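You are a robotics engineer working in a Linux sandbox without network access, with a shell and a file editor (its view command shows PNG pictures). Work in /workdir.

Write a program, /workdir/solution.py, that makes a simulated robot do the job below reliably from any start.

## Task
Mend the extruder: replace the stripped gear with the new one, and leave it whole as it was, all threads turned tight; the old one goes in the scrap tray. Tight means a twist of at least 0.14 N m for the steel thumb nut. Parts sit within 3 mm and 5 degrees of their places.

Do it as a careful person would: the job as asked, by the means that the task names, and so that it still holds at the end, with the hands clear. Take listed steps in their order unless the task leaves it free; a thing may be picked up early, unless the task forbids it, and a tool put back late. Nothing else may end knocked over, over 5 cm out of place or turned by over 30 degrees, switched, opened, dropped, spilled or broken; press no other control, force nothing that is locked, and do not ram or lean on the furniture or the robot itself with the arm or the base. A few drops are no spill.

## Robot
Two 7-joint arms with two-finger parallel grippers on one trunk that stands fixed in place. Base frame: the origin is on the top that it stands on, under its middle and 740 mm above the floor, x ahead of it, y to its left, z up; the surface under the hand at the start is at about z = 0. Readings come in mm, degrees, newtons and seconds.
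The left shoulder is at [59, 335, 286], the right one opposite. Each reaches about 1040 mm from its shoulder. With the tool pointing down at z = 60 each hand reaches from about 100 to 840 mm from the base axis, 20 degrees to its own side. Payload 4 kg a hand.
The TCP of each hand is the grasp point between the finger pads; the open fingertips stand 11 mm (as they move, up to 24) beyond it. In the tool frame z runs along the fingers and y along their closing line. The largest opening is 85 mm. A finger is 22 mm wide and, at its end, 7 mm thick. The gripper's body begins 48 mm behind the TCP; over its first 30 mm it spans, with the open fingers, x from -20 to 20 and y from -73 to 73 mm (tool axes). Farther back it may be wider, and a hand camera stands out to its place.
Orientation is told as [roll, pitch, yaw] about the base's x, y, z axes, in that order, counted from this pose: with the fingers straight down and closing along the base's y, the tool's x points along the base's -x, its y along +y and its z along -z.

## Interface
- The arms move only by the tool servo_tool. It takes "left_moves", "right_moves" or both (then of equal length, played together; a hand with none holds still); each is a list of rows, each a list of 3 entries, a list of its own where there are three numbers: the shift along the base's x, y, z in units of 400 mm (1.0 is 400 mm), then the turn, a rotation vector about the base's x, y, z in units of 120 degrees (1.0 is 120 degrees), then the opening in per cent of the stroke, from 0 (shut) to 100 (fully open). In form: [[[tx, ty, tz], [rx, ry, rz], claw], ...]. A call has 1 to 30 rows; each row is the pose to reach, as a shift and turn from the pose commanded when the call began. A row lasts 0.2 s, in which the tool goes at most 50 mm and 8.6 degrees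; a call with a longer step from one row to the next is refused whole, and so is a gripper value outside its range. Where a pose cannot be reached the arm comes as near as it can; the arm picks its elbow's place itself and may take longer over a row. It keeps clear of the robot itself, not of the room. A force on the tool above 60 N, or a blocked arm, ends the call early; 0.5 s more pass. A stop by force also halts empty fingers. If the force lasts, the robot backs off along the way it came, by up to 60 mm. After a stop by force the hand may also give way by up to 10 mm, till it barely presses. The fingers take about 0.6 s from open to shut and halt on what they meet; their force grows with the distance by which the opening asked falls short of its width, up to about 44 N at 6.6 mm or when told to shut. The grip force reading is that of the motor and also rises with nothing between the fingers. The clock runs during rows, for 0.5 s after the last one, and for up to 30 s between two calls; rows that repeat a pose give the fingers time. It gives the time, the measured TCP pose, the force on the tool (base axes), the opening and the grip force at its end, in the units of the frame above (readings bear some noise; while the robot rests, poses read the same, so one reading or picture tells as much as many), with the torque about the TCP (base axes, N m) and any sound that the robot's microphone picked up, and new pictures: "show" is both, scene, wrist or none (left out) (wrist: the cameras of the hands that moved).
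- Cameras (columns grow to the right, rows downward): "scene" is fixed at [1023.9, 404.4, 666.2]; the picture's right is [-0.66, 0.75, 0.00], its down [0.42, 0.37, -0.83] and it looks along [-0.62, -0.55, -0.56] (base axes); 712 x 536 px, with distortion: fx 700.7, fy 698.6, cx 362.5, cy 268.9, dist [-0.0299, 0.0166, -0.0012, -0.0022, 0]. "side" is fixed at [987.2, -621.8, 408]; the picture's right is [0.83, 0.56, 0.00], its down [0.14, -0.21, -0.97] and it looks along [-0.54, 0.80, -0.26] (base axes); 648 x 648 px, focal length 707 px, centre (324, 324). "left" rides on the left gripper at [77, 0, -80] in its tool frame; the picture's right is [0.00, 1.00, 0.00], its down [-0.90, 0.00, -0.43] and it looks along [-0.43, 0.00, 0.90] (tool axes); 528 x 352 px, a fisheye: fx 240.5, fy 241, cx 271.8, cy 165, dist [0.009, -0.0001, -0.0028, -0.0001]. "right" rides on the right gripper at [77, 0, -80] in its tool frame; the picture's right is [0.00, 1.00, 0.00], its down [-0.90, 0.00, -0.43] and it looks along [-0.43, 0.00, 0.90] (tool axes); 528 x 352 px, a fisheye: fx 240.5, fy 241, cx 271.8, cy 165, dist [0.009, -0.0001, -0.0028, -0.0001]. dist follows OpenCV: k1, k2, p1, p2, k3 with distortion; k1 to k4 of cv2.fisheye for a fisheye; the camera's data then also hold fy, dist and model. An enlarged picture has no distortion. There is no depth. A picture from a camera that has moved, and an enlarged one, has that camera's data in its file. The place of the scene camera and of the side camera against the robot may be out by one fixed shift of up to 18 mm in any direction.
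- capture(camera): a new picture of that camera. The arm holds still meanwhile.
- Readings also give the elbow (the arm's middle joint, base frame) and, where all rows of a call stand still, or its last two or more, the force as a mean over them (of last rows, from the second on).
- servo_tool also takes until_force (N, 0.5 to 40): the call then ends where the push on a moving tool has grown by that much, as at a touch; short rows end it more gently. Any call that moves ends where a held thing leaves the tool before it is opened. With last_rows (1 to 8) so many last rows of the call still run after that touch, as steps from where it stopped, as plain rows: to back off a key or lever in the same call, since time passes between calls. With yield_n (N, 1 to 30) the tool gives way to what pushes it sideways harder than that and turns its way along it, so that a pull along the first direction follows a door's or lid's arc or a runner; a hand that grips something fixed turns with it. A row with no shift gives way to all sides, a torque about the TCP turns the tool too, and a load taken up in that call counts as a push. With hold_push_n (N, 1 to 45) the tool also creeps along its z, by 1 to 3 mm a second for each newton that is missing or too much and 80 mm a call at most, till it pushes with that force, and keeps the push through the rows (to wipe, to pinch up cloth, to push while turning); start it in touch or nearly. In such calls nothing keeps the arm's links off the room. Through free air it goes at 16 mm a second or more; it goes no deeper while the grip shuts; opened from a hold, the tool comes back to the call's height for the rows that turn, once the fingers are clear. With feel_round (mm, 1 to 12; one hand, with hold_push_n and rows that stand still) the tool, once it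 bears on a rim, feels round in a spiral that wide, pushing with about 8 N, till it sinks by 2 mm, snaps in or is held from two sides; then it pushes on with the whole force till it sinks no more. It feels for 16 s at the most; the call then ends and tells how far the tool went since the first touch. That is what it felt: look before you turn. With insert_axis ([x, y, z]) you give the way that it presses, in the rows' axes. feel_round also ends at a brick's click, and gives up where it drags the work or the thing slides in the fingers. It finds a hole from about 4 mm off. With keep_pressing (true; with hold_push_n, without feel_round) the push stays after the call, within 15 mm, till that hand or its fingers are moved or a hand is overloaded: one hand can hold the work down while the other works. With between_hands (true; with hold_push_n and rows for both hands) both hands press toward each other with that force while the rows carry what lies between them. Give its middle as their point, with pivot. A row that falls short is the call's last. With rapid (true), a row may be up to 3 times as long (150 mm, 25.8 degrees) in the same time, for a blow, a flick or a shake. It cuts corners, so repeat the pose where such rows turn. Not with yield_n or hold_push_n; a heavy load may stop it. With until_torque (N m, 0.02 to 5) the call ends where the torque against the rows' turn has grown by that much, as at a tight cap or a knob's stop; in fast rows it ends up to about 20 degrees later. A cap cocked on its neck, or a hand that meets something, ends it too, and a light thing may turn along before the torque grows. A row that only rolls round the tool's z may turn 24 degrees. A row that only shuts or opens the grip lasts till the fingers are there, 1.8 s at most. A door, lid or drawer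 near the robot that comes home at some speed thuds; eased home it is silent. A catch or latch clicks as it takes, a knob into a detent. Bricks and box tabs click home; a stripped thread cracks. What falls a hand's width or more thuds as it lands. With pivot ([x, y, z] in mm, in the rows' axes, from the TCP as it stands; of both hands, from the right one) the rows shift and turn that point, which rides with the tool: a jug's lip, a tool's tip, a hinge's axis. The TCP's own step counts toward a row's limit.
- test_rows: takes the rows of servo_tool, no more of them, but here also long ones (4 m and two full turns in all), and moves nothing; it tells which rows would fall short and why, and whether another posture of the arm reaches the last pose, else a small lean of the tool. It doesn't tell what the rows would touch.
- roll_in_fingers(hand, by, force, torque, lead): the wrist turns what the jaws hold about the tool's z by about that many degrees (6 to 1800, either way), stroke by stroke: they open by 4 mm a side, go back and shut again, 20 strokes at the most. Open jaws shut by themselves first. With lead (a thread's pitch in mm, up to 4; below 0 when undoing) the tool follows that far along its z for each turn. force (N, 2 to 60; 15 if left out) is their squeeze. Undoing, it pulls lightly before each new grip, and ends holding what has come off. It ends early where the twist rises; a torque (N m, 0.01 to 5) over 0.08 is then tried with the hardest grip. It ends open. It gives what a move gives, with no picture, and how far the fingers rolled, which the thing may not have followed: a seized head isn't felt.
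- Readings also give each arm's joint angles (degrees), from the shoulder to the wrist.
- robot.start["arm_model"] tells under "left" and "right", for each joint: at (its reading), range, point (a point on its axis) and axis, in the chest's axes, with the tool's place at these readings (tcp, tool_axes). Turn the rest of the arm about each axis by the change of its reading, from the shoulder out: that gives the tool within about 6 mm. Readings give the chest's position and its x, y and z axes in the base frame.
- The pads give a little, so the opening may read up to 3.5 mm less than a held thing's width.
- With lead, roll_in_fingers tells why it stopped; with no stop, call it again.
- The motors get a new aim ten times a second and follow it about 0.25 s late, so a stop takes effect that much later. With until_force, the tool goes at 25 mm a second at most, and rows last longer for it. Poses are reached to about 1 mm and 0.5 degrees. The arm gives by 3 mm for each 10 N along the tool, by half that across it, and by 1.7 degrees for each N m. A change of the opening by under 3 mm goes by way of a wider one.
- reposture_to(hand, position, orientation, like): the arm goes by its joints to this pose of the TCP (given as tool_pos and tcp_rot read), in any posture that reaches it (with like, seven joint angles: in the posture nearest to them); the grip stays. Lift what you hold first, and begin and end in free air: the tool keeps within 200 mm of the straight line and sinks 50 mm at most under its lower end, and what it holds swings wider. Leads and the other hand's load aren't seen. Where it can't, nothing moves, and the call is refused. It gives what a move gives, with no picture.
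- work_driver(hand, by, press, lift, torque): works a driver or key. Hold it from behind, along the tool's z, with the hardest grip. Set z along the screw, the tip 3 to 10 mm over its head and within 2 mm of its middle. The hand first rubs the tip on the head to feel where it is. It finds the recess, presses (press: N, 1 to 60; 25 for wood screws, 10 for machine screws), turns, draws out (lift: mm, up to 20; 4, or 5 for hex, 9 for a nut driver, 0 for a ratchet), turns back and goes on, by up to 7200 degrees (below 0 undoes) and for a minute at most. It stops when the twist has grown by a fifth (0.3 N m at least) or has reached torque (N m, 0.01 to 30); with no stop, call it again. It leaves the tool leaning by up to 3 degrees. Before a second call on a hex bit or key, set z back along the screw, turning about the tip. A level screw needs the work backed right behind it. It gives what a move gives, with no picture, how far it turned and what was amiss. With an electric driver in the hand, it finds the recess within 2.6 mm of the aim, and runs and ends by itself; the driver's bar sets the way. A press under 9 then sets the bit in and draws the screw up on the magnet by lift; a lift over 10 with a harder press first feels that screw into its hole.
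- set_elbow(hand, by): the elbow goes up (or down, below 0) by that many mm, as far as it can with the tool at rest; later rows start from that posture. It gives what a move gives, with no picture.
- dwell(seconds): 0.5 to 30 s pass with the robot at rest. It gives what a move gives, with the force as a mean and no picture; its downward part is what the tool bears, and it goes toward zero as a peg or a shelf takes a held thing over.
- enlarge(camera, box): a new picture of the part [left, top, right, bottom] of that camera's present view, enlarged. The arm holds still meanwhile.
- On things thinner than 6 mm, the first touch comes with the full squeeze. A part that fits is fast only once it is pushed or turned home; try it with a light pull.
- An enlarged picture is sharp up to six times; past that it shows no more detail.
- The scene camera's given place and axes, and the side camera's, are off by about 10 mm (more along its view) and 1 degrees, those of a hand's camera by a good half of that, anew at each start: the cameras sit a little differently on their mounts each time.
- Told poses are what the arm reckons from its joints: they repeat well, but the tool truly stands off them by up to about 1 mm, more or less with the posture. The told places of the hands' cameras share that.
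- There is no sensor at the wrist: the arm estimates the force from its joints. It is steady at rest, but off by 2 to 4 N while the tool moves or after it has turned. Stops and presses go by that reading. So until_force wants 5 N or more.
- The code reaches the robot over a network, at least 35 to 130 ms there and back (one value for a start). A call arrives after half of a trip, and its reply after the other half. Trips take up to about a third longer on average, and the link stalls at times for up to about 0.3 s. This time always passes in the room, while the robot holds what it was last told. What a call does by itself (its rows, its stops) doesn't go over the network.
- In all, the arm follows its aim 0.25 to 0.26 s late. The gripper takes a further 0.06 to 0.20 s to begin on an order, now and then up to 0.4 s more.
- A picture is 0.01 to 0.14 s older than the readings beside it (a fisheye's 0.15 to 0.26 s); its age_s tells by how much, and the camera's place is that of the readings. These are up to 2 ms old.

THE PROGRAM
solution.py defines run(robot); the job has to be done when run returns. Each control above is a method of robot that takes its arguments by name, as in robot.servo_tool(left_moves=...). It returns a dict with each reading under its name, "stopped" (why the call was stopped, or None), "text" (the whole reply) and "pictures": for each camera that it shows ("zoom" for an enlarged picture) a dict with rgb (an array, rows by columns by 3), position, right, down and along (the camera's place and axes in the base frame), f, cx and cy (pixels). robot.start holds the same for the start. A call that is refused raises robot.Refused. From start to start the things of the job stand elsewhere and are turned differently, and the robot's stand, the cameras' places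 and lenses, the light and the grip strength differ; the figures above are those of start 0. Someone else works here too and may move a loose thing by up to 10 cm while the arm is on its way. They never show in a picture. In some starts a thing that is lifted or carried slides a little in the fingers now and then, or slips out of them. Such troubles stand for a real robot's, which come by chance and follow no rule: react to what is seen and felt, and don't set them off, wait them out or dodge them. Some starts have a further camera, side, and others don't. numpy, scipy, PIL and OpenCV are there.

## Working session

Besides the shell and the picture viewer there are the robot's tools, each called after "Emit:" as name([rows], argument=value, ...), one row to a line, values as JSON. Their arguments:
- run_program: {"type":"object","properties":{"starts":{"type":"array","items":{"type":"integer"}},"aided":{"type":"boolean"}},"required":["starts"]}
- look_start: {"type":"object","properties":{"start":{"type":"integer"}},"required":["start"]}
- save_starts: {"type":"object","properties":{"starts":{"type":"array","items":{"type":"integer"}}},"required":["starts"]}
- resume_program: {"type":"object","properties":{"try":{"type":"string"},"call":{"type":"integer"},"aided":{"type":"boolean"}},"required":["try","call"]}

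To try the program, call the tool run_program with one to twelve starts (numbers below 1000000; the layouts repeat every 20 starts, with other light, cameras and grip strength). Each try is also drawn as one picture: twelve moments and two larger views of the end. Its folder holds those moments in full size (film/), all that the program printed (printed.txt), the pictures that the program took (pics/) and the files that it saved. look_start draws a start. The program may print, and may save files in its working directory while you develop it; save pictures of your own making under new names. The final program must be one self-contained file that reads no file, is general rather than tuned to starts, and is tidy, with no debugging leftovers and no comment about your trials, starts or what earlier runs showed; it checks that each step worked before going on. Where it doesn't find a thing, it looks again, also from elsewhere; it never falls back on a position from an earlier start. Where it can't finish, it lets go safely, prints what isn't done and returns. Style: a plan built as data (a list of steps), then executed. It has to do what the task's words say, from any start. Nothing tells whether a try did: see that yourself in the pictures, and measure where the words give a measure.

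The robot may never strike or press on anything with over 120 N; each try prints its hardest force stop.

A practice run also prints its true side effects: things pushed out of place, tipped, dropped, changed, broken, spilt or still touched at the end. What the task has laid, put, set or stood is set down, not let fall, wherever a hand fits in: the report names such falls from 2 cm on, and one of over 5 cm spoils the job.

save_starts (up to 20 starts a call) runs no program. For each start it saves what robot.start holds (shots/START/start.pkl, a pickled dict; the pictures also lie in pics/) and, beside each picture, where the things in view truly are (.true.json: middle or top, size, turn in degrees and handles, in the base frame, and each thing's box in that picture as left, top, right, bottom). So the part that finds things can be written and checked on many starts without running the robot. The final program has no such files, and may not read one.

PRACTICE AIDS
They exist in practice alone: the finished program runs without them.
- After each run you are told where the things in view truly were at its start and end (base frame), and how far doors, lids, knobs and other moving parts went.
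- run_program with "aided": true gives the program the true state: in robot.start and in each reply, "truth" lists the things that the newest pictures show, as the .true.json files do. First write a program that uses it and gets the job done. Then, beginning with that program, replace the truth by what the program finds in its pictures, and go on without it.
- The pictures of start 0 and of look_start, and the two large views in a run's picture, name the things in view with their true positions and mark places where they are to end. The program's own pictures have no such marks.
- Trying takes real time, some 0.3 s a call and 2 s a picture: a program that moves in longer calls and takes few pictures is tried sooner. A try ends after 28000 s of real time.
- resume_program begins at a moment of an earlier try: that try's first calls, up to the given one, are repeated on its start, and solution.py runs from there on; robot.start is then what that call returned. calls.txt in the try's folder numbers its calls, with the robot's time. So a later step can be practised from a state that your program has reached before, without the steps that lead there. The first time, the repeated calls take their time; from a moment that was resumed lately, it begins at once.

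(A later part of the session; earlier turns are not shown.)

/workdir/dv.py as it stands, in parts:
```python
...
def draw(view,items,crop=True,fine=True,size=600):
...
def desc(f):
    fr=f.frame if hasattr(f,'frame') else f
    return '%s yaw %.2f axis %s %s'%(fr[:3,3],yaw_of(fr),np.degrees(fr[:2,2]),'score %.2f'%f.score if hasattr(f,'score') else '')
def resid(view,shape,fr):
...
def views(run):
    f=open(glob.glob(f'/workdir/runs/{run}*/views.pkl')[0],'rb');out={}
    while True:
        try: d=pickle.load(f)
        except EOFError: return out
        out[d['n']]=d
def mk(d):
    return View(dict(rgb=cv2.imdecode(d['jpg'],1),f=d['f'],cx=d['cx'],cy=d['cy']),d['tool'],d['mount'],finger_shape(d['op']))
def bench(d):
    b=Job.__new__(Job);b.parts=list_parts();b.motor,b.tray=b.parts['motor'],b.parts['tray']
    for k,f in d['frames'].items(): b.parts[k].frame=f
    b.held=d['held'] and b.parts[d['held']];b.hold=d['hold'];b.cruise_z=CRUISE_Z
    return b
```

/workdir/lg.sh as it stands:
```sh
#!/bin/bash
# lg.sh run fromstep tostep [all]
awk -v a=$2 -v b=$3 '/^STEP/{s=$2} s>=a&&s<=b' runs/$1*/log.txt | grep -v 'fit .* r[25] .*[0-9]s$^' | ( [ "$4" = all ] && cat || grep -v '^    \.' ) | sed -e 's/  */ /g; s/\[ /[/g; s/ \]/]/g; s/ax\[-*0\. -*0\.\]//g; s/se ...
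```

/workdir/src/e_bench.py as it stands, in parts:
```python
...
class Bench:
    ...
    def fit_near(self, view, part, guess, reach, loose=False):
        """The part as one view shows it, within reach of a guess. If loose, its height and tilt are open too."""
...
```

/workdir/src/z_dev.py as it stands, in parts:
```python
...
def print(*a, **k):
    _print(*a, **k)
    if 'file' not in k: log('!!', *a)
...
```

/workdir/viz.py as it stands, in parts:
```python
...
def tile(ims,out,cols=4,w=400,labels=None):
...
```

```bash
cd /workdir && cat src/f_job.py src/z_dev.py
```

```text
# ---------------------------------------------------------------- the job

LEAD = PITCH * (YAW_HIGH - YAW_LOW) / 360       # how far a nut goes in one stroke of the wrist
TIGHT_TORQUE = 0.3
CALIBRATION_STATIONS = ((-90, 40, 125), (0, 45, 80), (0, 0, 45), (-90, 0, 45), (-180, 0, 45), (-180, 45, 80),
                        (-260, 10, 60), (-90, 45, 60))


class Job(Bench):
    """The steps of the repair. Each one checks its own outcome, and raises Trouble if that is not right."""

    def find_extruder(self):
        """Choose the hand, stow the other one, and calibrate the camera on the cover's label."""
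        cover = self.parts["cover"]
        picture = self.robot.capture(camera="scene")["pictures"]["scene"]
        likely = best_poses(View(picture, told_tool(picture)), COVER[:2], pose([560, 0, COVER_Z]),
                            grid(span(220, 4), span(400, 4), rz=span(85, 10)), 4, 4, everywhere=True)
        hand, idle, side = ("left", "right", -1) if likely[0].frame[1, 3] > 140 else ("right", "left", 1)
        Arm(self.robot, idle).move(hand_pose([330, 430 * side, 380], 0))
        self.arm = Arm(self.robot, hand)
        self.cruise_z = HIGH_Z
        stations = [(fit.frame[:3, 3], yaw) for fit, yaw in zip(likely, (-90, 0, -180, -45))]
        guess, _ = next(self.search(cover, stations), (None, None))
        if guess is None:
            raise Trouble("the extruder is not to be seen")
        guess = pose([*guess[:2, 3], COVER_Z], wrap(yaw_of(guess), 180))
        self.cruise_z = CRUISE_Z - 6
        views, labels, offsets = [], [], []
        for yaw, back, height in CALIBRATION_STATIONS:
            self.stand_over(cover.top(guess), yaw, back, height)
            view = self.arm.look(apply(guess, hull(LABEL)), 22)
            changes = grid(span(26, 2), span(26, 2), span(12, 6), rz=span(3, 3))
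            fit = locate(view, COVER[:2], guess, changes, 2.0, [9, 9, 9, 1, 1, 3])
            if fit.score > 1.3 * SEEN:
                views.append(view)
                labels.append(fit.frame)
                offsets.append(self.arm.tool[:3, 3] - view.tool[:3, 3])
                if len(views) > 1:
                    self.arm.mount, guess, _ = calibrate(views, labels, self.arm.mount)
        if len(views) < 5:
            raise Trouble("the cover's label cannot be made out")
        self.arm.picture_offset = np.mean(offsets, axis=0)
        for view in views:
            view.tool = shifted(view.tool, self.arm.picture_offset)
        self.arm.mount, cover.frame, error = calibrate(views, labels, self.arm.mount)
        if error > 0.6:
            raise Trouble("the views of the cover's label do not agree")
        self.cruise_z = CRUISE_Z
        self.motor.frame = at_height(cover.frame, 0)
        for name in ("old gear", "housing", "first nut", "second nut"):
            self.parts[name].frame = self.seat_of(self.parts[name])

    def find_extruder_top(self):
        """Measure the uppermost of cover, housing and motor, and let all that is built in follow it."""
        built = [part for part in self.parts.values() if self.seated(part) or part is self.motor]
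        top = next(self.parts[name] for name in ("cover", "housing", "motor") if self.parts[name] in built)
        before = self.seat_of(top)
        self.find(top)
        if abs(top.frame[2, 3] - before[2, 3]) > 1.6:
            raise Trouble(f"the {top.name} does not sit right")
        turned = wrap(yaw_of(top.frame) - yaw_of(before), top.period)
        self.motor.frame = pose([*top.frame[:2, 3], 0], yaw_of(before) + turned)
        for part in built:
            part.frame = self.seat_of(part)

    def draw_off(self, part):
        """Lift the held part straight off its posts."""
        start = self.arm.aim
        lift = max(part.post_top() + 4 - (start @ self.hold)[2, 3], 2)
        if self.arm.slide(shifted(start, [0, 0, lift]), 5, until_force=2 * TOUCH):
            self.check_held()
            self.arm.slide(start, 5, until_force=2 * TOUCH)
            raise Trouble(f"the {part.name} sticks")

    def unscrew(self, nut):
        """Run the nut up in long strokes; the last bit is rolled off with a light pull, which tells when it is free."""
        arm = self.arm
        for _ in range(int((THREAD_START_Z - nut.frame[2, 3] - 0.2) / LEAD)):
            arm.roll_to(YAW_LOW, claw=nut.width + 9)
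            arm.roll_to(YAW_HIGH, LEAD, claw=nut.width - 8)
        arm.roll_to(YAW_LOW + 25, claw=nut.width + 9)
        for _ in range(3):
            arm.twist(by=-1080, force=25, lead=-PITCH)
            if self.holding():
                return arm.grip(0)
        raise Trouble(f"the {nut.name} does not come off")

    def take(self, part):
        """Get a measured part into the hand, from the extruder or wherever it lies. Tells whether it sits square."""
        built_in = self.seated(part, play=part.post_top() - part.seat[2])
        square = self.pick(part)
        if built_in:
            if part.shape is NUT:
                self.unscrew(part)
            self.draw_off(part)
        return square and not built_in

    def take_off(self, part):
        if part.period and self.seated(part):
            self.find_extruder_top()
        else:
            self.find(part)
        if part.frame[2, 3] > BOARD_Z + 1 or tilt_of(part.frame) > 3:
            berth = self.berth(part)
            self.take(part)
            self.lay_aside(berth)
            self.find(part)

    def scrap(self, gear):
        self.find(self.tray)
        self.find(gear)
        if not self.in_tray(gear.frame):
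            self.take(gear)
            self.find(self.tray)
            inward = np.clip((inverse(self.tray.frame) @ self.motor.frame)[:2, 3] / 8, [-5, -12], [5, 12])
            place = apply(self.tray.frame, [*inward, TRAY_FLOOR])
            self.put_down([self.level_pose(place, yaw) for yaw in range(-270, 1, 15)], 28)
            self.find(self.tray)
            self.find(gear)
            if not self.in_tray(gear.frame):
                raise Trouble(f"the {gear.name} is not in the tray")

    def find_posts(self, part):
        """The pose in which a part fits on its posts, as they are seen now."""
        self.find_extruder_top()
        shape = PIN_POST if part.shape is GEAR else STUD_POST
        around = [(other.body, other.frame) for other in self.others(self.motor) if self.seated(other)]
        guesses = [self.motor.frame @ pose([*post, 0]) for post in part.posts]
        view = self.arm.look([apply(guess, [0, 0, part.post_top()]) for guess in guesses], 12)
        fits = [locate(view, shape, guess, grid(span(3, 0.25), span(3, 0.25)), 0.4, [2, 2, 0, 0, 0, 0], around=around)
                for guess in guesses]
        places = [fit.frame[:2, 3] for fit in fits]
        seen, built = complex(*(places[-1] - places[0])), complex(*np.subtract(part.posts[-1], part.posts[0]))
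        if min(fit.score for fit in fits) < 0.7 * SEEN or abs(abs(seen) - abs(built)) > 1.2:
            return self.seat_of(part)
        return pose([*np.mean(places, axis=0), part.seat[2]], np.angle(seen * built.conjugate(), deg=True))

    def lower_on(self, part, foot_z):
        """Fetch a part and lower it over its posts till it bears at a height. It stays in the fingers."""
        target = at_height(self.find_posts(part), foot_z)
        self.find(part)
        if not self.take(part):
            self.lay_aside(self.berth(part))
            target = at_height(self.find_posts(part), foot_z)
            self.find(part)
            self.take(part)
        if part.period == 0:
            target = self.level_pose(target[:3, 3], WORK_YAW + wrap(yaw_of(self.motor.frame), 180))
        elif part.period == 180:
            easy = yaw_of(self.level_pose(target[:3, 3], WORK_YAW))
            target = pose(target[:3, 3], easy + wrap(yaw_of(target) - easy, 180))
        over = at_height(target, part.post_top() + 8)
        self.travel(over @ inverse(self.hold))
        self.arm.move(over @ inverse(self.hold), 15)
        if self.slid():
            if tilt_of(DOWN @ self.hold) > 3:
                raise Trouble(f"the {part.name} has turned in the fingers")
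            self.arm.move(over @ inverse(self.hold), 5)
        short = self.feel(target @ inverse(self.hold), 3, 5)
        self.check_held()
        if abs(short) > (1.4 if short > 0 else 3):
            self.draw_off(part)
            raise Trouble(f"the {part.name} does not go on")

    def check_seat(self, part):
        """Measure a part's height on the extruder by the parallax between two views from opposite sides."""
        seat = pose(self.seat_of(part)[:3, 3], yaw_of(part.frame))
        places, slopes = [], []
        for yaw in (-180, 0):
            self.stand_over(part.top(seat), yaw, 10)
            view = self.look_at(part, seat, 8)
            fit = self.fit_near(view, part, seat, 7)
            if fit.score < 0.8 * SEEN:
                raise Trouble(f"the {part.name} is not to be seen in its place")
            sight = view.camera[:3, 3] - part.top(fit.frame)
            places.append(fit.frame[:3, 3])
            slopes.append(sight / sight[2])
        spread = slopes[0] - slopes[1]
        rise = (places[1] - places[0]) @ spread / (spread @ spread)
        part.frame = pose(np.mean(places, axis=0) + rise * np.mean(slopes, axis=0), yaw_of(fit.frame))
        if not self.seated(part):
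            raise Trouble(f"the {part.name} is {rise:.1f} mm above its seat")

    def put_on(self, part):
        if not (self.seated(part) and self.measure(part, part.frame) and self.seated(part)):
            self.lower_on(part, part.seat[2])
            self.let_go()
        self.check_seat(part)

    def screw_on(self, nut):
        """Run the nut down with a light grip that slips once it bears, and then tighten it by torque."""
        arm = self.arm
        if self.seated(nut) and self.measure(nut, nut.frame):
            self.check_seat(nut)
            self.pick(nut)
        else:
            self.lower_on(nut, THREAD_START_Z)
            foot = THREAD_START_Z
            while foot > NUT_Z - 0.2:
                foot -= PITCH * (arm.yaw() - YAW_LOW) / 360
                arm.roll_to(YAW_LOW, max(foot, NUT_Z) - 0.5 - (arm.aim @ self.hold)[2, 3], claw=nut.width - 4.5)
                self.hold = inverse(nut.grip(0))
                arm.roll_to(YAW_HIGH, max(foot, NUT_Z) - (arm.aim @ self.hold)[2, 3], claw=nut.width + 9)
        tight = 0
        for _ in range(6):
            tight = tight + 1 if "torque asked for" in arm.twist(by=720, torque=TIGHT_TORQUE, lead=PITCH) else 0
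            if tight == 2:
                break
        self.let_go()
        self.check_seat(nut)
        if tight < 2:
            raise Trouble(f"the {nut.name} does not get tight")

    def stand_clear(self):
        self.arm.claw = STROKE
        self.stand_over(self.motor.top(), WORK_YAW, 100, 150)


@dataclass(frozen=True)
class Step:
    aim: str
    action: str
    part: str = None


PLAN = [
    Step("find the extruder", "find_extruder"),
    Step("find the scrap tray", "find", "tray"),
    Step("find the new gear", "find", "new gear"),
    Step("undo the first thumb nut", "take_off", "first nut"),
    Step("undo the second thumb nut", "take_off", "second nut"),
    Step("take off the cover", "take_off", "cover"),
    Step("take off the gear housing", "take_off", "housing"),
    Step("put the stripped gear in the scrap tray", "scrap", "old gear"),
    Step("fit the new gear", "put_on", "new gear"),
    Step("put the gear housing back", "put_on", "housing"),
    Step("put the cover back", "put_on", "cover"),
    Step("screw the second thumb nut tight", "screw_on", "second nut"),
    Step("screw the first thumb nut tight", "screw_on", "first nut"),
    Step("bring the hand clear", "stand_clear"),
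]
ATTEMPTS = 5


def carry_out(job, step):
    """Do a step, over again if need be. Tells whether it is done."""
    parts = [job.parts[step.part]] if step.part else []
    for attempt in range(ATTEMPTS):
        try:
            if attempt:
                job.free_hand()
            getattr(job, step.action)(*parts)
            return True
        except (Trouble, job.robot.Refused) as trouble:
            print(f"{step.aim}: {trouble}")
    return False


def run(robot):
    job = Job(robot)
    for number, step in enumerate(PLAN):
        if not carry_out(job, step):
            carry_out(job, Step("let go", "free_hand"))
            print("Not done: " + "; ".join(rest.aim for rest in PLAN[number:]))
            return
    print("The extruder is mended.")


# ======== DEV
import pickle, time, sys
np.set_printoptions(precision=2, suppress=True, linewidth=200)
LOG = open('log.txt', 'w')
def log(*a): print(*a, file=LOG, flush=True)
def desc(f):
    if f is None: return 'None'
    fr = f.frame if hasattr(f, 'frame') else f
    return '%s y%.1f ax%s %s' % (fr[:3, 3], yaw_of(fr), np.round(np.degrees(fr[:2, 2]), 1), 's%.2f' % f.score if hasattr(f, 'score') else '')
class Spy:
    def __init__(s, r): s.r = r; s.start = r.start; s.Refused = r.Refused; s.n = 0; s.pic = 0; s.truth = []; s.t = 0
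    def __getattr__(s, name):
        def call(**kw):
            r = getattr(s.r, name)(**kw); s.n += 1
            if r.get('truth'): s.truth = r['truth']
            if name in ('enlarge', 'capture'): s.pic += 1; return r
            h = 'left' if 'left_moves' in kw or kw.get('hand') == 'left' else 'right'; s.t = r['t']
            rows = kw.get(h + '_moves'); o = {k: v for k, v in kw.items() if 'moves' not in k and k != 'hand'}
            log('    .', s.n, name[:5], 't%.1f' % r['t'], np.array(r[h + '_tool_pos']), np.array(r[h + '_tcp_rot']), 'F', np.array(r[h + '_force']), 'Tz', r[h + '_torque'][2], 'op', r[h + '_opening'], r[h + '_grip_force'], 'j7', r[h + '_joint angles'][6],
                ('d', np.round(np.array(rows[-1][0]) * 400, 1).tolist(), round(rows[-1][1][2] * 120)) if rows else '', o or '', (r['stopped'] or '')[:110], [l for l in r['text'].split('\n') if not l.startswith(('left', 'right', 'chest', 't:', 'stopped'))] or '')
            return r
        return call
def tr(spy, part):
    key = {'old gear': 'stripped', 'first nut': 'nut', 'second nut': 'nut', 'housing': 'gear housing'}.get(part.name, part.name)
    return [(t['centre'], t.get('yaw'), t.get('tilt'), t.get('foot_top_z')) for t in spy.truth if key in t['name'] and 'centre' in t]
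VIEWS = []
def wrap_method(cls, name, after):
    f = getattr(cls, name)
    def g(self, *a, **k):
        t0 = time.process_time(); r = f(self, *a, **k); after(self, r, time.process_time() - t0, *a, **k); return r
    setattr(cls, name, g)
def _look(self, v, dt, *a):
    v.n = self.robot.n; VIEWS.append(dict(n=v.n, jpg=cv2.imencode('.png', v.rgb.astype(np.uint8))[1], f=v.focal, cx=v.centre[0] + .5, cy=v.centre[1] + .5, tool=v.tool, mount=self.mount, op=self.opening, truth=self.robot.truth, frames={k: p.frame for k, p in JOB.parts.items()}, held=JOB.held and JOB.held.name, hold=JOB.hold))
    pickle.dump(VIEWS[-1], open('views.pkl', 'ab')); VIEWS.clear()
wrap_method(Arm, 'look', _look)
wrap_method(Bench, 'fit_near', lambda s, r, dt, v, p, g, reach, **k: log('   fit', v.n, p.name, 'r%.0f' % reach, desc(r), '%.1fs' % dt))
wrap_method(Bench, 'measure', lambda s, r, dt, p, *a: log('  MEASURE', p.name, r, desc(p.frame), tr(s.robot, p)))
wrap_method(Bench, 'slid', lambda s, r, dt: log('  SLID' if r else '  steady', s.robot.n, s.held.name, desc(DOWN @ s.hold), 'free', desc(LAST['locate']), 'now', desc(s.arm.tool @ s.hold), tr(s.robot, s.held)))
wrap_method(Bench, 'pick', lambda s, r, dt, p: log('  PICK', p.name, r, desc(DOWN @ s.hold), tr(s.robot, p)))
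wrap_method(Bench, 'feel', lambda s, r, dt, *a: log('  FEEL short %.2f' % r))
wrap_method(Job, 'find_posts', lambda s, r, dt, p: log('  POSTS', p.name, desc(r), 'seat', desc(s.seat_of(p)), 'last', desc(LAST['locate'])))
wrap_method(Job, 'check_seat', lambda s, r, dt, p: log('  SEAT', p.name, desc(p.frame), tr(s.robot, p)))
LAST = {}
_locate, _best_fit, _calibrate = locate, best_fit, calibrate
def locate(*a, **k):
    LAST['locate'] = r = _locate(*a, **k); LAST['two'] = None; return r
def best_fit(f):
    r = _best_fit(f); LAST['two'] = Fit(r.frame, r.score); return r
def calibrate(v, *a):
    r = _calibrate(v, *a); o = inverse(TOLD_MOUNT) @ r[0]; log('  CAL', len(v), o[:3, 3], turn_vector(o), desc(r[1]), 'rms %.2f' % r[2], desc(LAST['locate'])); return r
_print = print
def print(*a, **k):
    _print(*a, **k)
    if 'file' not in k: log('!!', *a)
def run(robot):
    global JOB
    spy = Spy(robot); first = 0
    if RESUME:
        st = pickle.load(open(RESUME, 'rb')); spy.start = st['start']; first = st['step']
    JOB = job = Job(spy)
    if RESUME:
        for k, f in st['frames'].items(): job.parts[k].frame = f
        job.arm.__dict__.update(st['arm']); job.cruise_z = CRUISE_Z
    for number, step in list(enumerate(PLAN))[first:UNTIL]:
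        log('STEP', number, step.aim, 'call', spy.n, 't', spy.t, 'cpu %.0f' % time.process_time())
        pickle.dump(dict(step=number, start=spy.start, frames={k: p.frame for k, p in job.parts.items()}, arm={k: v for k, v in job.arm.__dict__.items() if k != 'robot'}), open('state%d.pkl' % number, 'wb'))
        if not carry_out(job, step):
            carry_out(job, Step("let go", "free_hand"))
            print("Not done from: " + step.aim); return
    print('done', spy.n, spy.t)
```

```bash
cd /workdir && for s in 0 3 4 7; do echo == $s; grep -E '^(STEP|!!)|FEEL|POSTS|SEAT|SLID|steady' runs/014_start$s/log.txt | sed -e 's/  */ /g; s/\[ /[/g; s/ \]/]/g; s/ax\[-*0\. -*0\.\]//g' | awk '/^STEP/{s=$2} s>=8' | cut -c1-230; done
```

```text
== 0
STEP 8 fit the new gear call 178 t 375.8 cpu 22
 POSTS new gear [540.57 -12.01 56.7] y-179.6  seat [540.57 -12.01 56.7] y-179.6  last [540.54 -13.53 0.] y-179.6  s0.21
 FEEL short 0.53
 steady 207 new gear [0.2 0.06 -31.69] y165.4 ax[-0.1 0.2] free [540.24 -11.98 81.73] y75.9 ax[0.1 -0.3] s0.73 now [540.32 -12.06 81.61] y75.9 ax[0.1 0.2] [([540.0, -12.0, 91.0], 4.0, 0, [82.0, 101.0])]
 FEEL short 5.51
!! fit the new gear: the new gear does not go on
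 FEEL short 0.11
 POSTS new gear [540.78 12.01 56.7] y-0.0  seat [540.72 12.25 56.7] y0.3  last [540.78 12.01 0.] y0.3  s0.75
 FEEL short -0.38
 steady 232 new gear [-0.36 0.11 -31.53] y165.9 ax[-0.1 0.] free [540.66 12.04 82.29] y76.3 ax[-0.1 -0.5] s0.75 now [540.56 12.17 82.17] y76.4 ax[-0.1 -0.1] [([540.0, 12.0, 92.0], 4.0, 1, [82.0, 101.0])]
 FEEL short 0.17
 SEAT new gear [540.52 11.78 56.19] y76.6  [([540.0, 12.0, 66.0], 4.0, 0, [57.0, 76.0])]
STEP 9 put the gear housing back call 242 t 458.3 cpu 30
 POSTS housing [540.55 -0.2 55.] y0.3  seat [540.56 0.06 55.] y0.3  last [526.37 38.72 0.] y0.3  s0.76
!! put the gear housing back: the housing is no longer where it was
 POSTS housing [540.69 -0.04 55.] y0.3  seat [540.7 0.09 55.] y0.3  last [526.51 38.82 0.] y0.3  s0.76
 FEEL short -0.18
 steady 272 housing [0.59 0.22 -25.52] y89.9 ax[-0.1 0.] free [541.05 0.14 101.16] y-0.2 ax[-0. -0.3] s0.87 now [541.12 -0.19 100.98] y0.1 ax[0. 0.1] [([541.0, -1.0, 112.0], 90.0, 0, [101.0, 124.0])]
 FEEL short -0.32
 SEAT housing [541.16 0.09 55.92] y-0.1  [([541.0, -1.0, 66.0], 90.0, 0, [55.0, 77.0])]
STEP 10 put the cover back call 282 t 507.0 cpu 36
 POSTS cover [540.55 0.04 77.] y0.2  seat [540.79 0.88 77.] y-0.2  last [526.43 38.89 0.] y-0.2  s0.78
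 FEEL short -0.28
 steady 298 cover [-0.51 0.2 -24.36] y89.8 ax[0.1 -0.2] free [540.22 -0.6 100.77] y-0.0 ax[-0.1 -0.3] s0.92 now [540.26 -0.61 100.94] y0.1 ax[-0.1 -0.3] [([540.0, -1.0, 106.0], 90.0, 0, [101.0, 110.0])]
 FEEL short 0.13
 SEAT cover [541.16 -0.16 77.24] y0.0  [([541.0, 0.0, 82.0], 90.0, 0, [77.0, 86.0])]
STEP 11 screw the second thumb nut tight call 308 t 538.8 cpu 37
 POSTS second nut [526.58 38.77 86.] y-0.0  seat [527.34 38.85 86.] y-0.1  last [526.58 38.77 0.] y-0.1  s0.87
 FEEL short -0.09
 steady 324 second nut [0.16 0.15 -25.88] y90.0 ax[0.1 0.1] free [526.45 37.74 100.44] y-0.1 ax[0. 0.6] s0.76 now [526.45 38.7 101.22] y-0.1 ax[0.1 0.] [([480.0, -100.0, 16.0], 133.0, 0, [9.0, 22.0]), ([526.0, 38.0, 108.0], 133.0,
 FEEL short -0.38
 SEAT second nut [526.98 39.1 85.9] y4.9  [([480.0, -100.0, 16.0], 133.0, 0, [9.0, 22.0]), ([527.0, 39.0, 92.0], 81.0, 0, [86.0, 99.0])]
STEP 12 screw the first thumb nut tight call 352 t 687.1 cpu 39
 POSTS first nut [554.03 -38.76 86.] y-0.0  seat [555.08 -39.68 86.] y-1.0  last [554.03 -38.76 0.] y-1.0  s0.66
 FEEL short 0.10
 steady 368 first nut [0.19 0.18 -26.21] y89.4 ax[0.1 -0.] free [553.41 -40.35 99.62] y-1.6 ax[0.1 0.8] s0.75 now [553.73 -39.03 100.79] y-1.5 ax[0.1 0.] [([554.0, -39.0, 107.0], 133.0, 0, [101.0, 114.0]), ([527.0, 39.0, 92.0], 81
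 FEEL short -0.22
 SEAT first nut [553.81 -39.22 85.53] y-6.8  [([554.0, -39.0, 92.0], 45.0, 0, [86.0, 99.0]), ([527.0, 39.0, 92.0], 81.0, 0, [86.0, 99.0])]
STEP 13 bring the hand clear call 396 t 835.7 cpu 41
!! done 398 839.6
== 3
STEP 8 fit the new gear call 199 t 415.6 cpu 31
 POSTS new gear [539.93 61.8 56.7] y-0.0  seat [539.94 61.75 56.7] y0.7  last [539.93 61.8 0.] y0.7  s0.72
 FEEL short 0.55
 FEEL short 0.45
 POSTS new gear [540.05 61.67 56.7] y-0.0  seat [540.07 61.6 56.7] y0.7  last [540.05 61.67 0.] y0.7  s0.82
 FEEL short 0.02
 steady 234 new gear [0.2 0.1 -31.28] y-9.8 ax[-0.1 -0.] free [540.59 61.36 81.68] y-98.9 ax[0.1 -0.6] s0.71 now [540.74 61.41 82.02] y-98.9 ax[0.1 -0.1] [([540.0, 62.0, 92.0], -2.0, 1, [82.0, 101.0])]
 FEEL short 0.02
 SEAT new gear [539.7 62.08 57.11] y-99.7  [([540.0, 62.0, 66.0], -2.0, 0, [57.0, 76.0])]
STEP 9 put the gear housing back call 244 t 475.3 cpu 36
!! put the gear housing back: the motor does not sit right
!! put the gear housing back: the motor does not sit right
 POSTS housing [540.06 49.62 55.] y0.7  seat [540.11 49.69 55.] y0.8  last [525.58 88.47 0.] y0.8  s0.86
 FEEL short 0.20
 steady 264 housing [-0.06 0.04 -25.61] y90.1 ax[-0.2 -0.2] free [540.21 49.41 101.19] y0.6  s0.83 now [540.35 49.65 100.99] y0.6  [([540.0, 49.0, 112.0], 90.0, 0, [101.0, 123.0])]
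 FEEL short 0.19
 SEAT housing [539.85 49.89 55.39] y0.6  [([540.0, 49.0, 66.0], 90.0, 0, [55.0, 77.0])]
STEP 10 put the cover back call 274 t 513.0 cpu 39
 POSTS cover [540.23 49.73 77.] y0.6  seat [539.6 50.02 77.] y0.6  last [525.76 88.71 0.] y0.6  s0.77
 FEEL short -0.48
!! put the cover back: a move was cut short (stopped in row 7 (right hand): the held thing left the tool; the commanded pose is now the measured one)
 POSTS cover [540.31 49.75 77.] y0.7  seat [539.99 49.83 77.] y0.6  last [525.82 88.69 0.] y0.6  s0.76
 FEEL short 0.41
 steady 302 cover [-0.11 -0. -24.9] y89.9 ax[-0.2 0.] free [540.2 49.79 100.88] y0.6 ax[-0. -0.2] s0.94 now [540.34 49.9 101.] y0.6 ax[-0.1 -0.] [([540.0, 50.0, 106.0], 91.0, 0, [101.0, 110.0])]
 FEEL short 0.10
 SEAT cover [540.75 50.14 77.09] y0.5  [([541.0, 51.0, 82.0], 91.0, 0, [77.0, 86.0])]
STEP 11 screw the second thumb nut tight call 312 t 558.2 cpu 41
 POSTS second nut [525.87 88.71 86.] y-0.0  seat [526.06 89. 86.] y0.7  last [525.87 88.71 0.] y0.7  s0.86
 FEEL short 0.01
 steady 328 second nut [0.43 -0.06 -25.99] y90.2  free [525.61 87.19 99.8] y0.8 ax[0.2 0.7] s0.86 now [525.65 88.32 101.02] y0.8 ax[0.2 0.1] [([540.0, -110.0, 16.0], 133.0, 0, [9.0, 22.0]), ([526.0, 89.0, 108.0], 132.0, 0, [101.0,
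 FEEL short -0.49
 SEAT second nut [526.65 88.79 86.32] y4.7  [([540.0, -110.0, 16.0], 133.0, 0, [9.0, 22.0]), ([527.0, 89.0, 92.0], 86.0, 0, [86.0, 99.0])]
STEP 12 screw the first thumb nut tight call 356 t 709.8 cpu 43
 POSTS first nut [554.34 10.68 86.] y-0.0  seat [554.92 10.97 86.] y0.0  last [554.34 10.68 0.] y0.0  s0.62
 FEEL short -0.09
 steady 372 first nut [0.27 -0.01 -25.67] y89.9 ax[-0. -0.3] free [553.98 9.79 100.85] y-0.1  s0.85 now [553.96 10.13 101.23] y-0.0  [([554.0, 11.0, 108.0], 133.0, 0, [101.0, 114.0]), ([527.0, 89.0, 92.0], 86.0, 0, [86.0, 99.0])]
 FEEL short -0.47
 SEAT first nut [553.46 11.17 86.62] y4.1  [([554.0, 11.0, 92.0], 88.0, 0, [86.0, 99.0]), ([526.0, 89.0, 92.0], 86.0, 0, [86.0, 99.0])]
STEP 13 bring the hand clear call 400 t 857.9 cpu 44
!! done 402 861.8
== 4
STEP 8 fit the new gear call 182 t 397.0 cpu 28
 POSTS new gear [539.43 11.35 56.7] y-0.0  seat [539.39 11.29 56.7] y1.2  last [539.43 11.35 0.] y1.2  s0.41
 FEEL short 0.11
 steady 197 new gear [-0.04 -0.07 -31.16] y92.4 ax[0. -0.1] free [538.84 11.31 81.87] y3.6 ax[0. -0.5] s0.64 now [539.13 11.18 82.04] y3.7 ax[-0.1 0.1] [([539.0, 12.0, 92.0], 101.0, 1, [82.0, 101.0])]
 FEEL short 0.14
 SEAT new gear [539.57 11.76 57.17] y3.2  [([540.0, 12.0, 66.0], 101.0, 0, [57.0, 76.0])]
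STEP 9 put the gear housing back call 207 t 429.9 cpu 30
 POSTS housing [539.97 -0.68 55.] y1.2  seat [539.81 -0.64 55.] y1.2  last [525.1 38.13 0.] y1.2  s0.79
 FEEL short 0.30
 steady 223 housing [0.18 -0.13 -25.65] y90.1 ax[-0.2 -0.3] free [539.58 -0.54 101.09] y1.0 ax[0.1 -0.5] s0.79 now [540.09 -0.55 100.96] y1.1 ax[0.1 -0.1] [([540.0, -1.0, 112.0], 91.0, 0, [101.0, 123.0])]
 FEEL short 0.06
 SEAT housing [540.14 0.1 54.99] y1.0  [([540.0, -1.0, 66.0], 91.0, 0, [55.0, 77.0])]
STEP 10 put the cover back call 233 t 464.9 cpu 32
 POSTS cover [539.88 -0.81 77.] y1.2  seat [539.86 0.07 77.] y1.1  last [525.05 37.88 0.] y1.1  s0.83
 FEEL short 0.01
 steady 249 cover [-0.12 -0.14 -24.24] y90.4  free [539.87 -1.09 101.52] y0.9 ax[0.1 -0.2] s0.93 now [540.01 -0.94 101.66] y1.1 ax[0.1 -0.1] [([540.0, -1.0, 106.0], 91.0, 0, [101.0, 111.0])]
 FEEL short 0.06
 SEAT cover [540.58 -0.23 77.16] y1.0  [([541.0, 0.0, 82.0], 91.0, 0, [77.0, 86.0])]
STEP 11 screw the second thumb nut tight call 259 t 496.8 cpu 34
 POSTS second nut [524.99 38.16 86.] y-0.0  seat [525.61 38.52 86.] y1.2  last [524.99 38.16 0.] y1.2  s0.86
!! screw the second thumb nut tight: the second nut is no longer where it was
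 POSTS second nut [524.9 38.11 86.] y-0.0  seat [525.62 38.3 86.] y1.2  last [524.9 38.11 0.] y1.2  s0.83
 FEEL short -0.40
 steady 289 second nut [0.15 -0.38 -25.82] y119.6  free [524.58 39.11 102.98] y30.7 ax[0. -1.7] s0.65 now [524.57 37.68 101.37] y30.7 ax[-0.1 -0.3] [([600.0, -100.0, 16.0], 134.0, 0, [9.0, 22.0]), ([525.0, 38.0, 108.0], 161.0, 2, 
 FEEL short -0.84
 SEAT second nut [526.7 38.26 86.37] y4.4  [([600.0, -100.0, 16.0], 134.0, 0, [9.0, 22.0]), ([526.0, 38.0, 92.0], 111.0, 0, [86.0, 99.0])]
STEP 12 screw the first thumb nut tight call 317 t 660.8 cpu 37
 POSTS first nut [554.28 -39.91 86.] y-0.0  seat [553.5 -41.12 86.] y-1.0  last [554.28 -39.91 0.] y-1.0  s0.74
 FEEL short -0.40
 steady 333 first nut [0.11 -0.15 -25.85] y89.1  free [554.18 -39.74 101.14] y-1.7 ax[0. -0.5] s0.73 now [554.35 -39.79 101.05] y-1.7 ax[-0. 0.2] [([555.0, -39.0, 108.0], 133.0, 0, [101.0, 114.0]), ([526.0, 38.0, 92.0], 111.0, 0, 
 FEEL short -0.55
 SEAT first nut [553.83 -40.08 86.3] y5.6  [([554.0, -40.0, 92.0], 84.0, 0, [86.0, 99.0]), ([525.0, 38.0, 92.0], 112.0, 0, [86.0, 99.0])]
STEP 13 bring the hand clear call 361 t 809.3 cpu 39
!! done 363 813.1
== 7
STEP 8 fit the new gear call 167 t 364.2 cpu 21
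 POSTS new gear [590.52 61.9 56.7] y-0.0  seat [590.98 61.85 56.7] y-0.1  last [590.52 61.9 0.] y-0.1  s0.64
!! fit the new gear: the new gear is no longer where it was
 POSTS new gear [590.4 62.15 56.7] y-0.0  seat [590.54 62.06 56.7] y-0.1  last [590.4 62.15 0.] y-0.1  s0.61
 FEEL short 0.01
 FEEL short -0.64
 POSTS new gear [590.41 62.05 56.7] y-0.0  seat [590.64 61.82 56.7] y-0.1  last [590.41 62.05 0.] y-0.1  s0.53
 FEEL short 0.22
 steady 220 new gear [0.29 0.01 -31.36] y100.7 ax[-0.1 0.] free [590.07 62.34 82.45] y10.6 ax[-0.1 -1.] s0.75 now [590.22 62.02 81.84] y10.8 ax[-0.2 -0.1] [([590.0, 62.0, 92.0], -134.0, 1, [82.0, 101.0])]
 FEEL short 0.14
 SEAT new gear [590.66 61.81 56.97] y10.9  [([590.0, 62.0, 66.0], -134.0, 0, [57.0, 76.0])]
STEP 9 put the gear housing back call 230 t 444.8 cpu 30
 POSTS housing [590.72 49.88 55.] y-0.1  seat [590.47 50.01 55.] y-0.1  last [576.76 89.03 0.] y-0.1  s0.79
 FEEL short -0.08
 steady 246 housing [0.26 0.19 -25.68] y90.0 ax[0.1 -0.1] free [590.81 49.86 101.8] y-0.3 ax[0.2 -0.4] s0.92 now [590.9 49.68 101.52] y-0.2 ax[0.1 -0.2] [([591.0, 49.0, 112.0], 90.0, 0, [101.0, 124.0])]
 FEEL short -0.38
 SEAT housing [590.66 50.09 54.22] y-0.3  [([591.0, 49.0, 66.0], 90.0, 0, [55.0, 77.0])]
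STEP 10 put the cover back call 256 t 478.9 cpu 31
 POSTS cover [590.51 49.84 77.] y-0.1  seat [590.99 50.37 77.] y-0.3  last [576.54 88.96 0.] y-0.3  s0.82
 FEEL short -0.31
 FEEL short -0.11
 POSTS cover [591.21 50.24 77.] y-0.4  seat [591.21 50.24 77.] y-0.4  last [576.61 89.06 0.] y-0.4  s0.81
 FEEL short 0.22
 steady 290 cover [-0.19 0.09 -25.01] y90.1 ax[-0.2 -0.3] free [591.07 50.46 102.46] y-0.4 ax[-0. 0.6] s0.96 now [591.3 50.68 101.19] y-0.4 ax[-0.1 0.] [([591.0, 51.0, 106.0], 90.0, 0, [101.0, 110.0])]
 FEEL short -0.31
 SEAT cover [591.34 50.5 77.4] y-0.5  [([591.0, 51.0, 82.0], 90.0, 0, [77.0, 86.0])]
STEP 11 screw the second thumb nut tight call 300 t 533.5 cpu 35
 POSTS second nut [576.64 89.17 86.] y-0.0  seat [577.69 90.14 86.] y-0.4  last [576.64 89.17 0.] y-0.4  s0.89
 FEEL short 0.48
 steady 316 second nut [-0.31 0.03 -26.47] y89.8 ax[0.1 0.] free [576.57 87.69 100.49] y-0.9 ax[0.1 0.8] s0.80 now [576.63 89. 101.53] y-0.9 ax[-0. -0.3] [([650.0, -49.0, 16.0], 133.0, 0, [9.0, 22.0]), ([577.0, 89.0, 108.0], 134.0
 FEEL short -0.47
 SEAT second nut [576.87 88.86 86.09] y7.1  [([650.0, -49.0, 16.0], 133.0, 0, [9.0, 22.0]), ([577.0, 89.0, 92.0], 87.0, 0, [86.0, 99.0])]
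STEP 12 screw the first thumb nut tight call 344 t 687.3 cpu 36
 POSTS first nut [604.22 10.96 86.] y-0.0  seat [605.07 11.01 86.] y-0.8  last [604.22 10.96 0.] y-0.8  s0.67
 FEEL short -0.40
 steady 360 first nut [0.61 0.06 -25.61] y89.5 ax[-0.2 0.1] free [604.19 9.31 99.71] y-1.3 ax[-0.1 2.8] s0.83 now [604.39 11.03 100.89] y-1.3 ax[-0.2 0.1] [([604.0, 11.0, 108.0], 133.0, 0, [101.0, 114.0]), ([577.0, 89.0, 92.0], 87
 FEEL short -0.61
 SEAT first nut [603.91 10.66 86.52] y4.8  [([604.0, 11.0, 92.0], 87.0, 0, [86.0, 99.0]), ([575.0, 89.0, 92.0], 87.0, 0, [86.0, 99.0])]
STEP 13 bring the hand clear call 388 t 839.9 cpu 38
!! done 390 843.6
```

```bash
cd /workdir && W=230 ./lg.sh 014_start3 9 9 | head -30; echo; W=230 ./lg.sh 014_start0 8 8 | head -12; for s in 0 3 4 7; do grep -E 'fit [0-9]+ motor' runs/014_start$s/log.txt; done; cat dv.py sv.py
```

```text
STEP 9 put the gear housing back call 244 t 475.3 cpu 36
 fit 247 motor r10 [540.46 49.39 -2.41] y0.8  s0.70 0.4s
 MEASURE motor True [540.46 49.39 -2.41] y0.8  [([540.0, 50.0, 53.0], 91.0, 0, [13.0, 93.0])]
!! put the gear housing back: the motor does not sit right
 fit 249 motor r10 [539.97 49.78 -1.25] y0.8  s0.74 0.4s
 MEASURE motor True [540.07 49.65 0.] y0.7  [([540.0, 50.0, 53.0], 91.0, 0, [13.0, 93.0])]
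!! put the gear housing back: the motor does not sit right
 fit 251 motor r10 [540.01 49.84 -1.26] y0.8  s0.78 0.5s
 MEASURE motor True [540.11 49.69 -0.] y0.8  [([540.0, 50.0, 53.0], 91.0, 0, [13.0, 93.0])]
 POSTS housing [540.06 49.62 55.] y0.7  seat [540.11 49.69 55.] y0.8  last [525.58 88.47 0.] y0.8  s0.86
 fit 254 housing r10 [450.75 -30.44 9.48] y0.2  s0.98 0.2s
 MEASURE housing True [450.74 -30.46 9.] y0.2  [([451.0, -32.0, 20.0], 90.0, 0, [9.0, 31.0])]
 fit 257 housing r3 [450.9 -31.17 9.] y0.2  s0.98 0.1s
 FEEL short 0.20
 fit 260 housing r2 [451.07 -31.1 9.] y0.1  s0.94 0.1s
 PICK housing True [-0.06 0.04 -25.61] y90.1 ax[-0.2 -0.2] [([451.0, -32.0, 20.0], 90.0, 0, [9.0, 31.0])]
 steady 264 housing [-0.06 0.04 -25.61] y90.1 ax[-0.2 -0.2] free [540.21 49.41 101.19] y0.6  s0.83 now [540.35 49.65 100.99] y0.6  [([540.0, 49.0, 112.0], 90.0, 0, [101.0, 123.0])]
 FEEL short 0.19
 fit 271 housing r7 [539.66 49.8 55.] y0.6  s0.95 0.1s
 fit 274 housing r7 [540.04 49.99 55.] y0.6  s0.91 0.1s
 SEAT housing [539.85 49.89 55.39] y0.6  [([540.0, 49.0, 66.0], 90.0, 0, [55.0, 77.0])]

STEP 8 fit the new gear call 178 t 375.8 cpu 22
 fit 180 motor r10 [540.5 -0. -0.08] y-179.6  s0.58 0.4s
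 MEASURE motor True [540.49 -0.01 -0.] y-179.6  [([540.0, 0.0, 53.0], 91.0, 0, [13.0, 93.0])]
 POSTS new gear [540.57 -12.01 56.7] y-179.6  seat [540.57 -12.01 56.7] y-179.6  last [540.54 -13.53 0.] y-179.6  s0.21
 fit 183 new gear r10 [606.23 6.73 6.41] y-0.5  s0.16 0.6s
 MEASURE new gear False [606.29 14.6 9.] y0.7  [([606.0, 15.0, 18.0], -72.0, 0, [9.0, 28.0])]
 fit 185 new gear r2 [605.71 15.07 9.] y0.7  s0.68 0.1s
 fit 185 new gear r2 [480.6 -99.85 9.] y-1.1  s0.29 0.1s
 fit 185 new gear r2 [606.21 7.5 9.] y0.9  s0.23 0.1s
 fit 185 new gear r2 [657.55 -19.3 9.] y2.0  s0.18 0.1s
 fit 185 new gear r2 [525.76 -22.61 9.] y-4.0  s0.00 0.0s
 fit 185 new gear r2 [527.56 4.47 9.] y-4.0  s0.00 0.0s
   fit 180 motor r10 [540.5   -0.    -0.08] y-179.6 ax[0. 0.] s0.58 0.4s
   fit 219 motor r10 [540.8    0.25  -0.23] y0.3 ax[0. 0.] s0.70 0.5s
   fit 245 motor r10 [540.57   0.06  -0.15] y0.3 ax[0. 0.] s0.74 0.5s
   fit 254 motor r10 [540.7    0.09  -0.09] y0.3 ax[0. 0.] s0.72 0.5s
   fit 201 motor r10 [540.09  49.87  -0.99] y0.8 ax[0. 0.] s0.73 0.5s
   fit 221 motor r10 [540.19  49.67  -0.83] y0.8 ax[0. 0.] s0.79 0.5s
   fit 247 motor r10 [540.46  49.39  -2.41] y0.8 ax[0. 0.] s0.70 0.4s
   fit 249 motor r10 [539.97  49.78  -1.25] y0.8 ax[0. 0.] s0.74 0.4s
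   fit 251 motor r10 [540.01  49.84  -1.26] y0.8 ax[0. 0.] s0.78 0.5s
   fit 184 motor r10 [539.65  -0.72   0.23] y1.2 ax[0. 0.] s0.67 0.4s
   fit 210 motor r10 [539.81  -0.64  -0.01] y1.2 ax[0. 0.] s0.75 0.5s
   fit 169 motor r10 [590.99  49.82   0.43] y-0.1 ax[0. 0.] s0.69 0.5s
   fit 189 motor r10 [590.52  50.06   0.07] y-0.1 ax[0. 0.] s0.74 0.5s
   fit 207 motor r10 [590.65  49.8    0.29] y-0.1 ax[0. 0.] s0.70 0.4s
   fit 233 motor r10 [590.54  49.94   0.7 ] y-0.1 ax[0. 0.] s0.78 0.4s
import pickle,time,viz,glob
for f in ('a_head','b_models','c_vision','d_arm','e_bench','f_job'): exec(open(f'/workdir/src/{f}.py').read())
np.set_printoptions(precision=2,suppress=True,linewidth=200)
def draw(view,items,crop=True,fine=True,size=600):
    im=view.rgb.astype(np.uint8);pts=[view.project(fr,view.edges(sh,fr,fine)[0]) for sh,fr in items]
    allp=np.vstack(pts+[np.zeros((0,2))])
    if crop and len(allp)>3:
        c=(allp.min(0)+allp.max(0))/2;h=(allp.max(0)-allp.min(0)).max()*.6+8
    else: c=np.array([264,264]);h=264
    k=size/(2*h);M=np.array([[k,0,size/2-k*c[0]],[0,k,size/2-k*c[1]]])
    im=cv2.warpAffine(im,M,(size,size),flags=cv2.INTER_CUBIC)
    for p,col in zip(pts,[(0,255,0),(0,128,255),(255,0,255),(255,255,0)]*5):
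        for q in p@M[:,:2].T+M[:,2]: cv2.circle(im,(int(q[0]*16),int(q[1]*16)),20,col,-1,cv2.LINE_AA,4)
    return im
def desc(f):
    fr=f.frame if hasattr(f,'frame') else f
    return '%s yaw %.2f axis %s %s'%(fr[:3,3],yaw_of(fr),np.degrees(fr[:2,2]),'score %.2f'%f.score if hasattr(f,'score') else '')
def resid(view,shape,fr):
    out=[]
    for i,p in enumerate(shape):
        sh=[Prism(**dict(q.__dict__,weight=1.0*(j==i))) for j,q in enumerate(shape)]
        e=view.edges(sh,fr)
        if len(e[0])<5: out.append('-');continue
        f,n,t=view.trace(e,fr,0.7);u=view.project(fr,e[0])
        nn=np.cross(e[1],[0,0,1.]);vert=np.abs(e[1][:,2])>.9;nn[vert]=unit((e[0][vert]-[p.x,p.y,0])*[1,1,0])
        g=((view.project(fr,e[0]+.1*nn)-u)*n).sum(1)/.1;d=((f-u)*n).sum(1)/g;ok=t>.4*e[2]
        if ok.sum()<5: out.append('-');continue
        x=least_squares(lambda x:(d-x[0]-nn[:,:2]@x[1:])[ok],np.zeros(3),loss='cauchy',f_scale=.1).x
        out.append('%d:%s'%(i,x))
    return ' '.join(out)
def views(run):
    f=open(glob.glob(f'/workdir/runs/{run}*/views.pkl')[0],'rb');out={}
    while True:
        try: d=pickle.load(f)
        except EOFError: return out
        out[d['n']]=d
def mk(d):
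    return View(dict(rgb=cv2.imdecode(d['jpg'],1),f=d['f'],cx=d['cx'],cy=d['cy']),d['tool'],d['mount'],finger_shape(d['op']))
def bench(d):
    b=Job.__new__(Job);b.parts=list_parts();b.motor,b.tray=b.parts['motor'],b.parts['tray']
    for k,f in d['frames'].items(): b.parts[k].frame=f
    b.held=d['held'] and b.parts[d['held']];b.hold=d['hold'];b.cruise_z=CRUISE_Z
    return b
from dv import *
import sys
W=views(sys.argv[1]);ns=[int(a) for a in sys.argv[2:]] or list(W)
ns=[n for n in ns if n in W]
viz.tile([cv2.imdecode(W[n]['jpg'],1) for n in ns],'pics/a.png',5 if len(ns)<21 else 8,320 if len(ns)<21 else 200,[str(n) for n in ns])
```

```bash
cd /workdir && cat > t12.py <<'E'
from dv import *
ims=[]
for run,n,name in (('014_start0',180,'motor'),('014_start0',183,'new gear'),('014_start3',247,'motor'),('014_start4',184,'motor')):
    W=views(run);d=W[n];v=mk(d);b=bench(d);p=b.parts[name]
    print(run,n,desc(p.frame))
    f=b.fit_near(v,p,p.frame,10,loose=True);print(' ',desc(f))
    g=b.fit_near(v,p,p.frame,3);print(' ',desc(g),resid(v,p.shape,g.frame))
    ims.append(draw(v,[(p.shape,g.frame)],crop=False))
viz.tile(ims,'pics/a.png',2,600)
E
python t12.py
```

```text
014_start0 180 [540.97  -0.84   0.  ] yaw 0.27 axis [0. 0.] 
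  [540.5   -0.    -0.08] yaw -179.61 axis [0. 0.] score 0.58
  [540.49   0.01   0.  ] yaw 0.39 axis [0. 0.] score 0.66 0:[ 0.01 -0.01  0.01] 1:[0.12 0.1  0.22] 2:[-0.12 -0.01  0.04] 3:[ 0.04 -0.05  0.03] 4:[-0.09 -0.13  0.07] 5:[-0.14 -0.05  0.09] 6:[-0.01  0.1  -0.12] 7:[-0.    0.06 -0.03]
014_start0 183 [606.29  14.6    9.  ] yaw 0.70 axis [0. 0.] 
  [606.23   6.73   6.41] yaw -0.48 axis [0. 0.] score 0.16
  [606.02  15.16   9.  ] yaw 0.77 axis [0. 0.] score 0.92 0:[ 0.11 -0.    0.1 ] 1:[-0.01  0.01 -0.02] 2:[-0.    0.01  0.01]
014_start3 247 [540.22  49.6    0.  ] yaw 0.72 axis [0. 0.] 
  [540.46  49.39  -2.41] yaw 0.81 axis [0. 0.] score 0.70
  [540.76  49.1    0.  ] yaw 0.80 axis [0. 0.] score 0.83 0:[-0.19  0.32  0.25] 1:[ 0.26 -0.36 -0.04] 2:[ 0.02 -0.13  0.07] 3:[ 0.03 -0.44 -0.25] 4:[-0.12 -0.17  0.35] 5:[-0.06 -0.18 -0.11] 6:[-0.01  0.01 -0.03] 7:[ 0.04 -0.05  0.  ]
014_start4 184 [539.96  -1.     0.  ] yaw 1.04 axis [0. 0.] 
  [539.65  -0.72   0.23] yaw 1.19 axis [0. 0.] score 0.67
  [539.64  -0.7    0.  ] yaw 1.19 axis [0. 0.] score 0.66 0:[ 0.04  0.12 -0.01] 1:[ 0.21 -0.16  0.22] 2:[-0.15  0.02  0.06] 3:[-0.    0.   -0.05] 4:[ 0.01 -0.03  0.02] 5:[ 0.04  0.12 -0.28] 6:[ 0.03  0.02 -0.07] 7:[-0.01 -0.03  0.04]
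```

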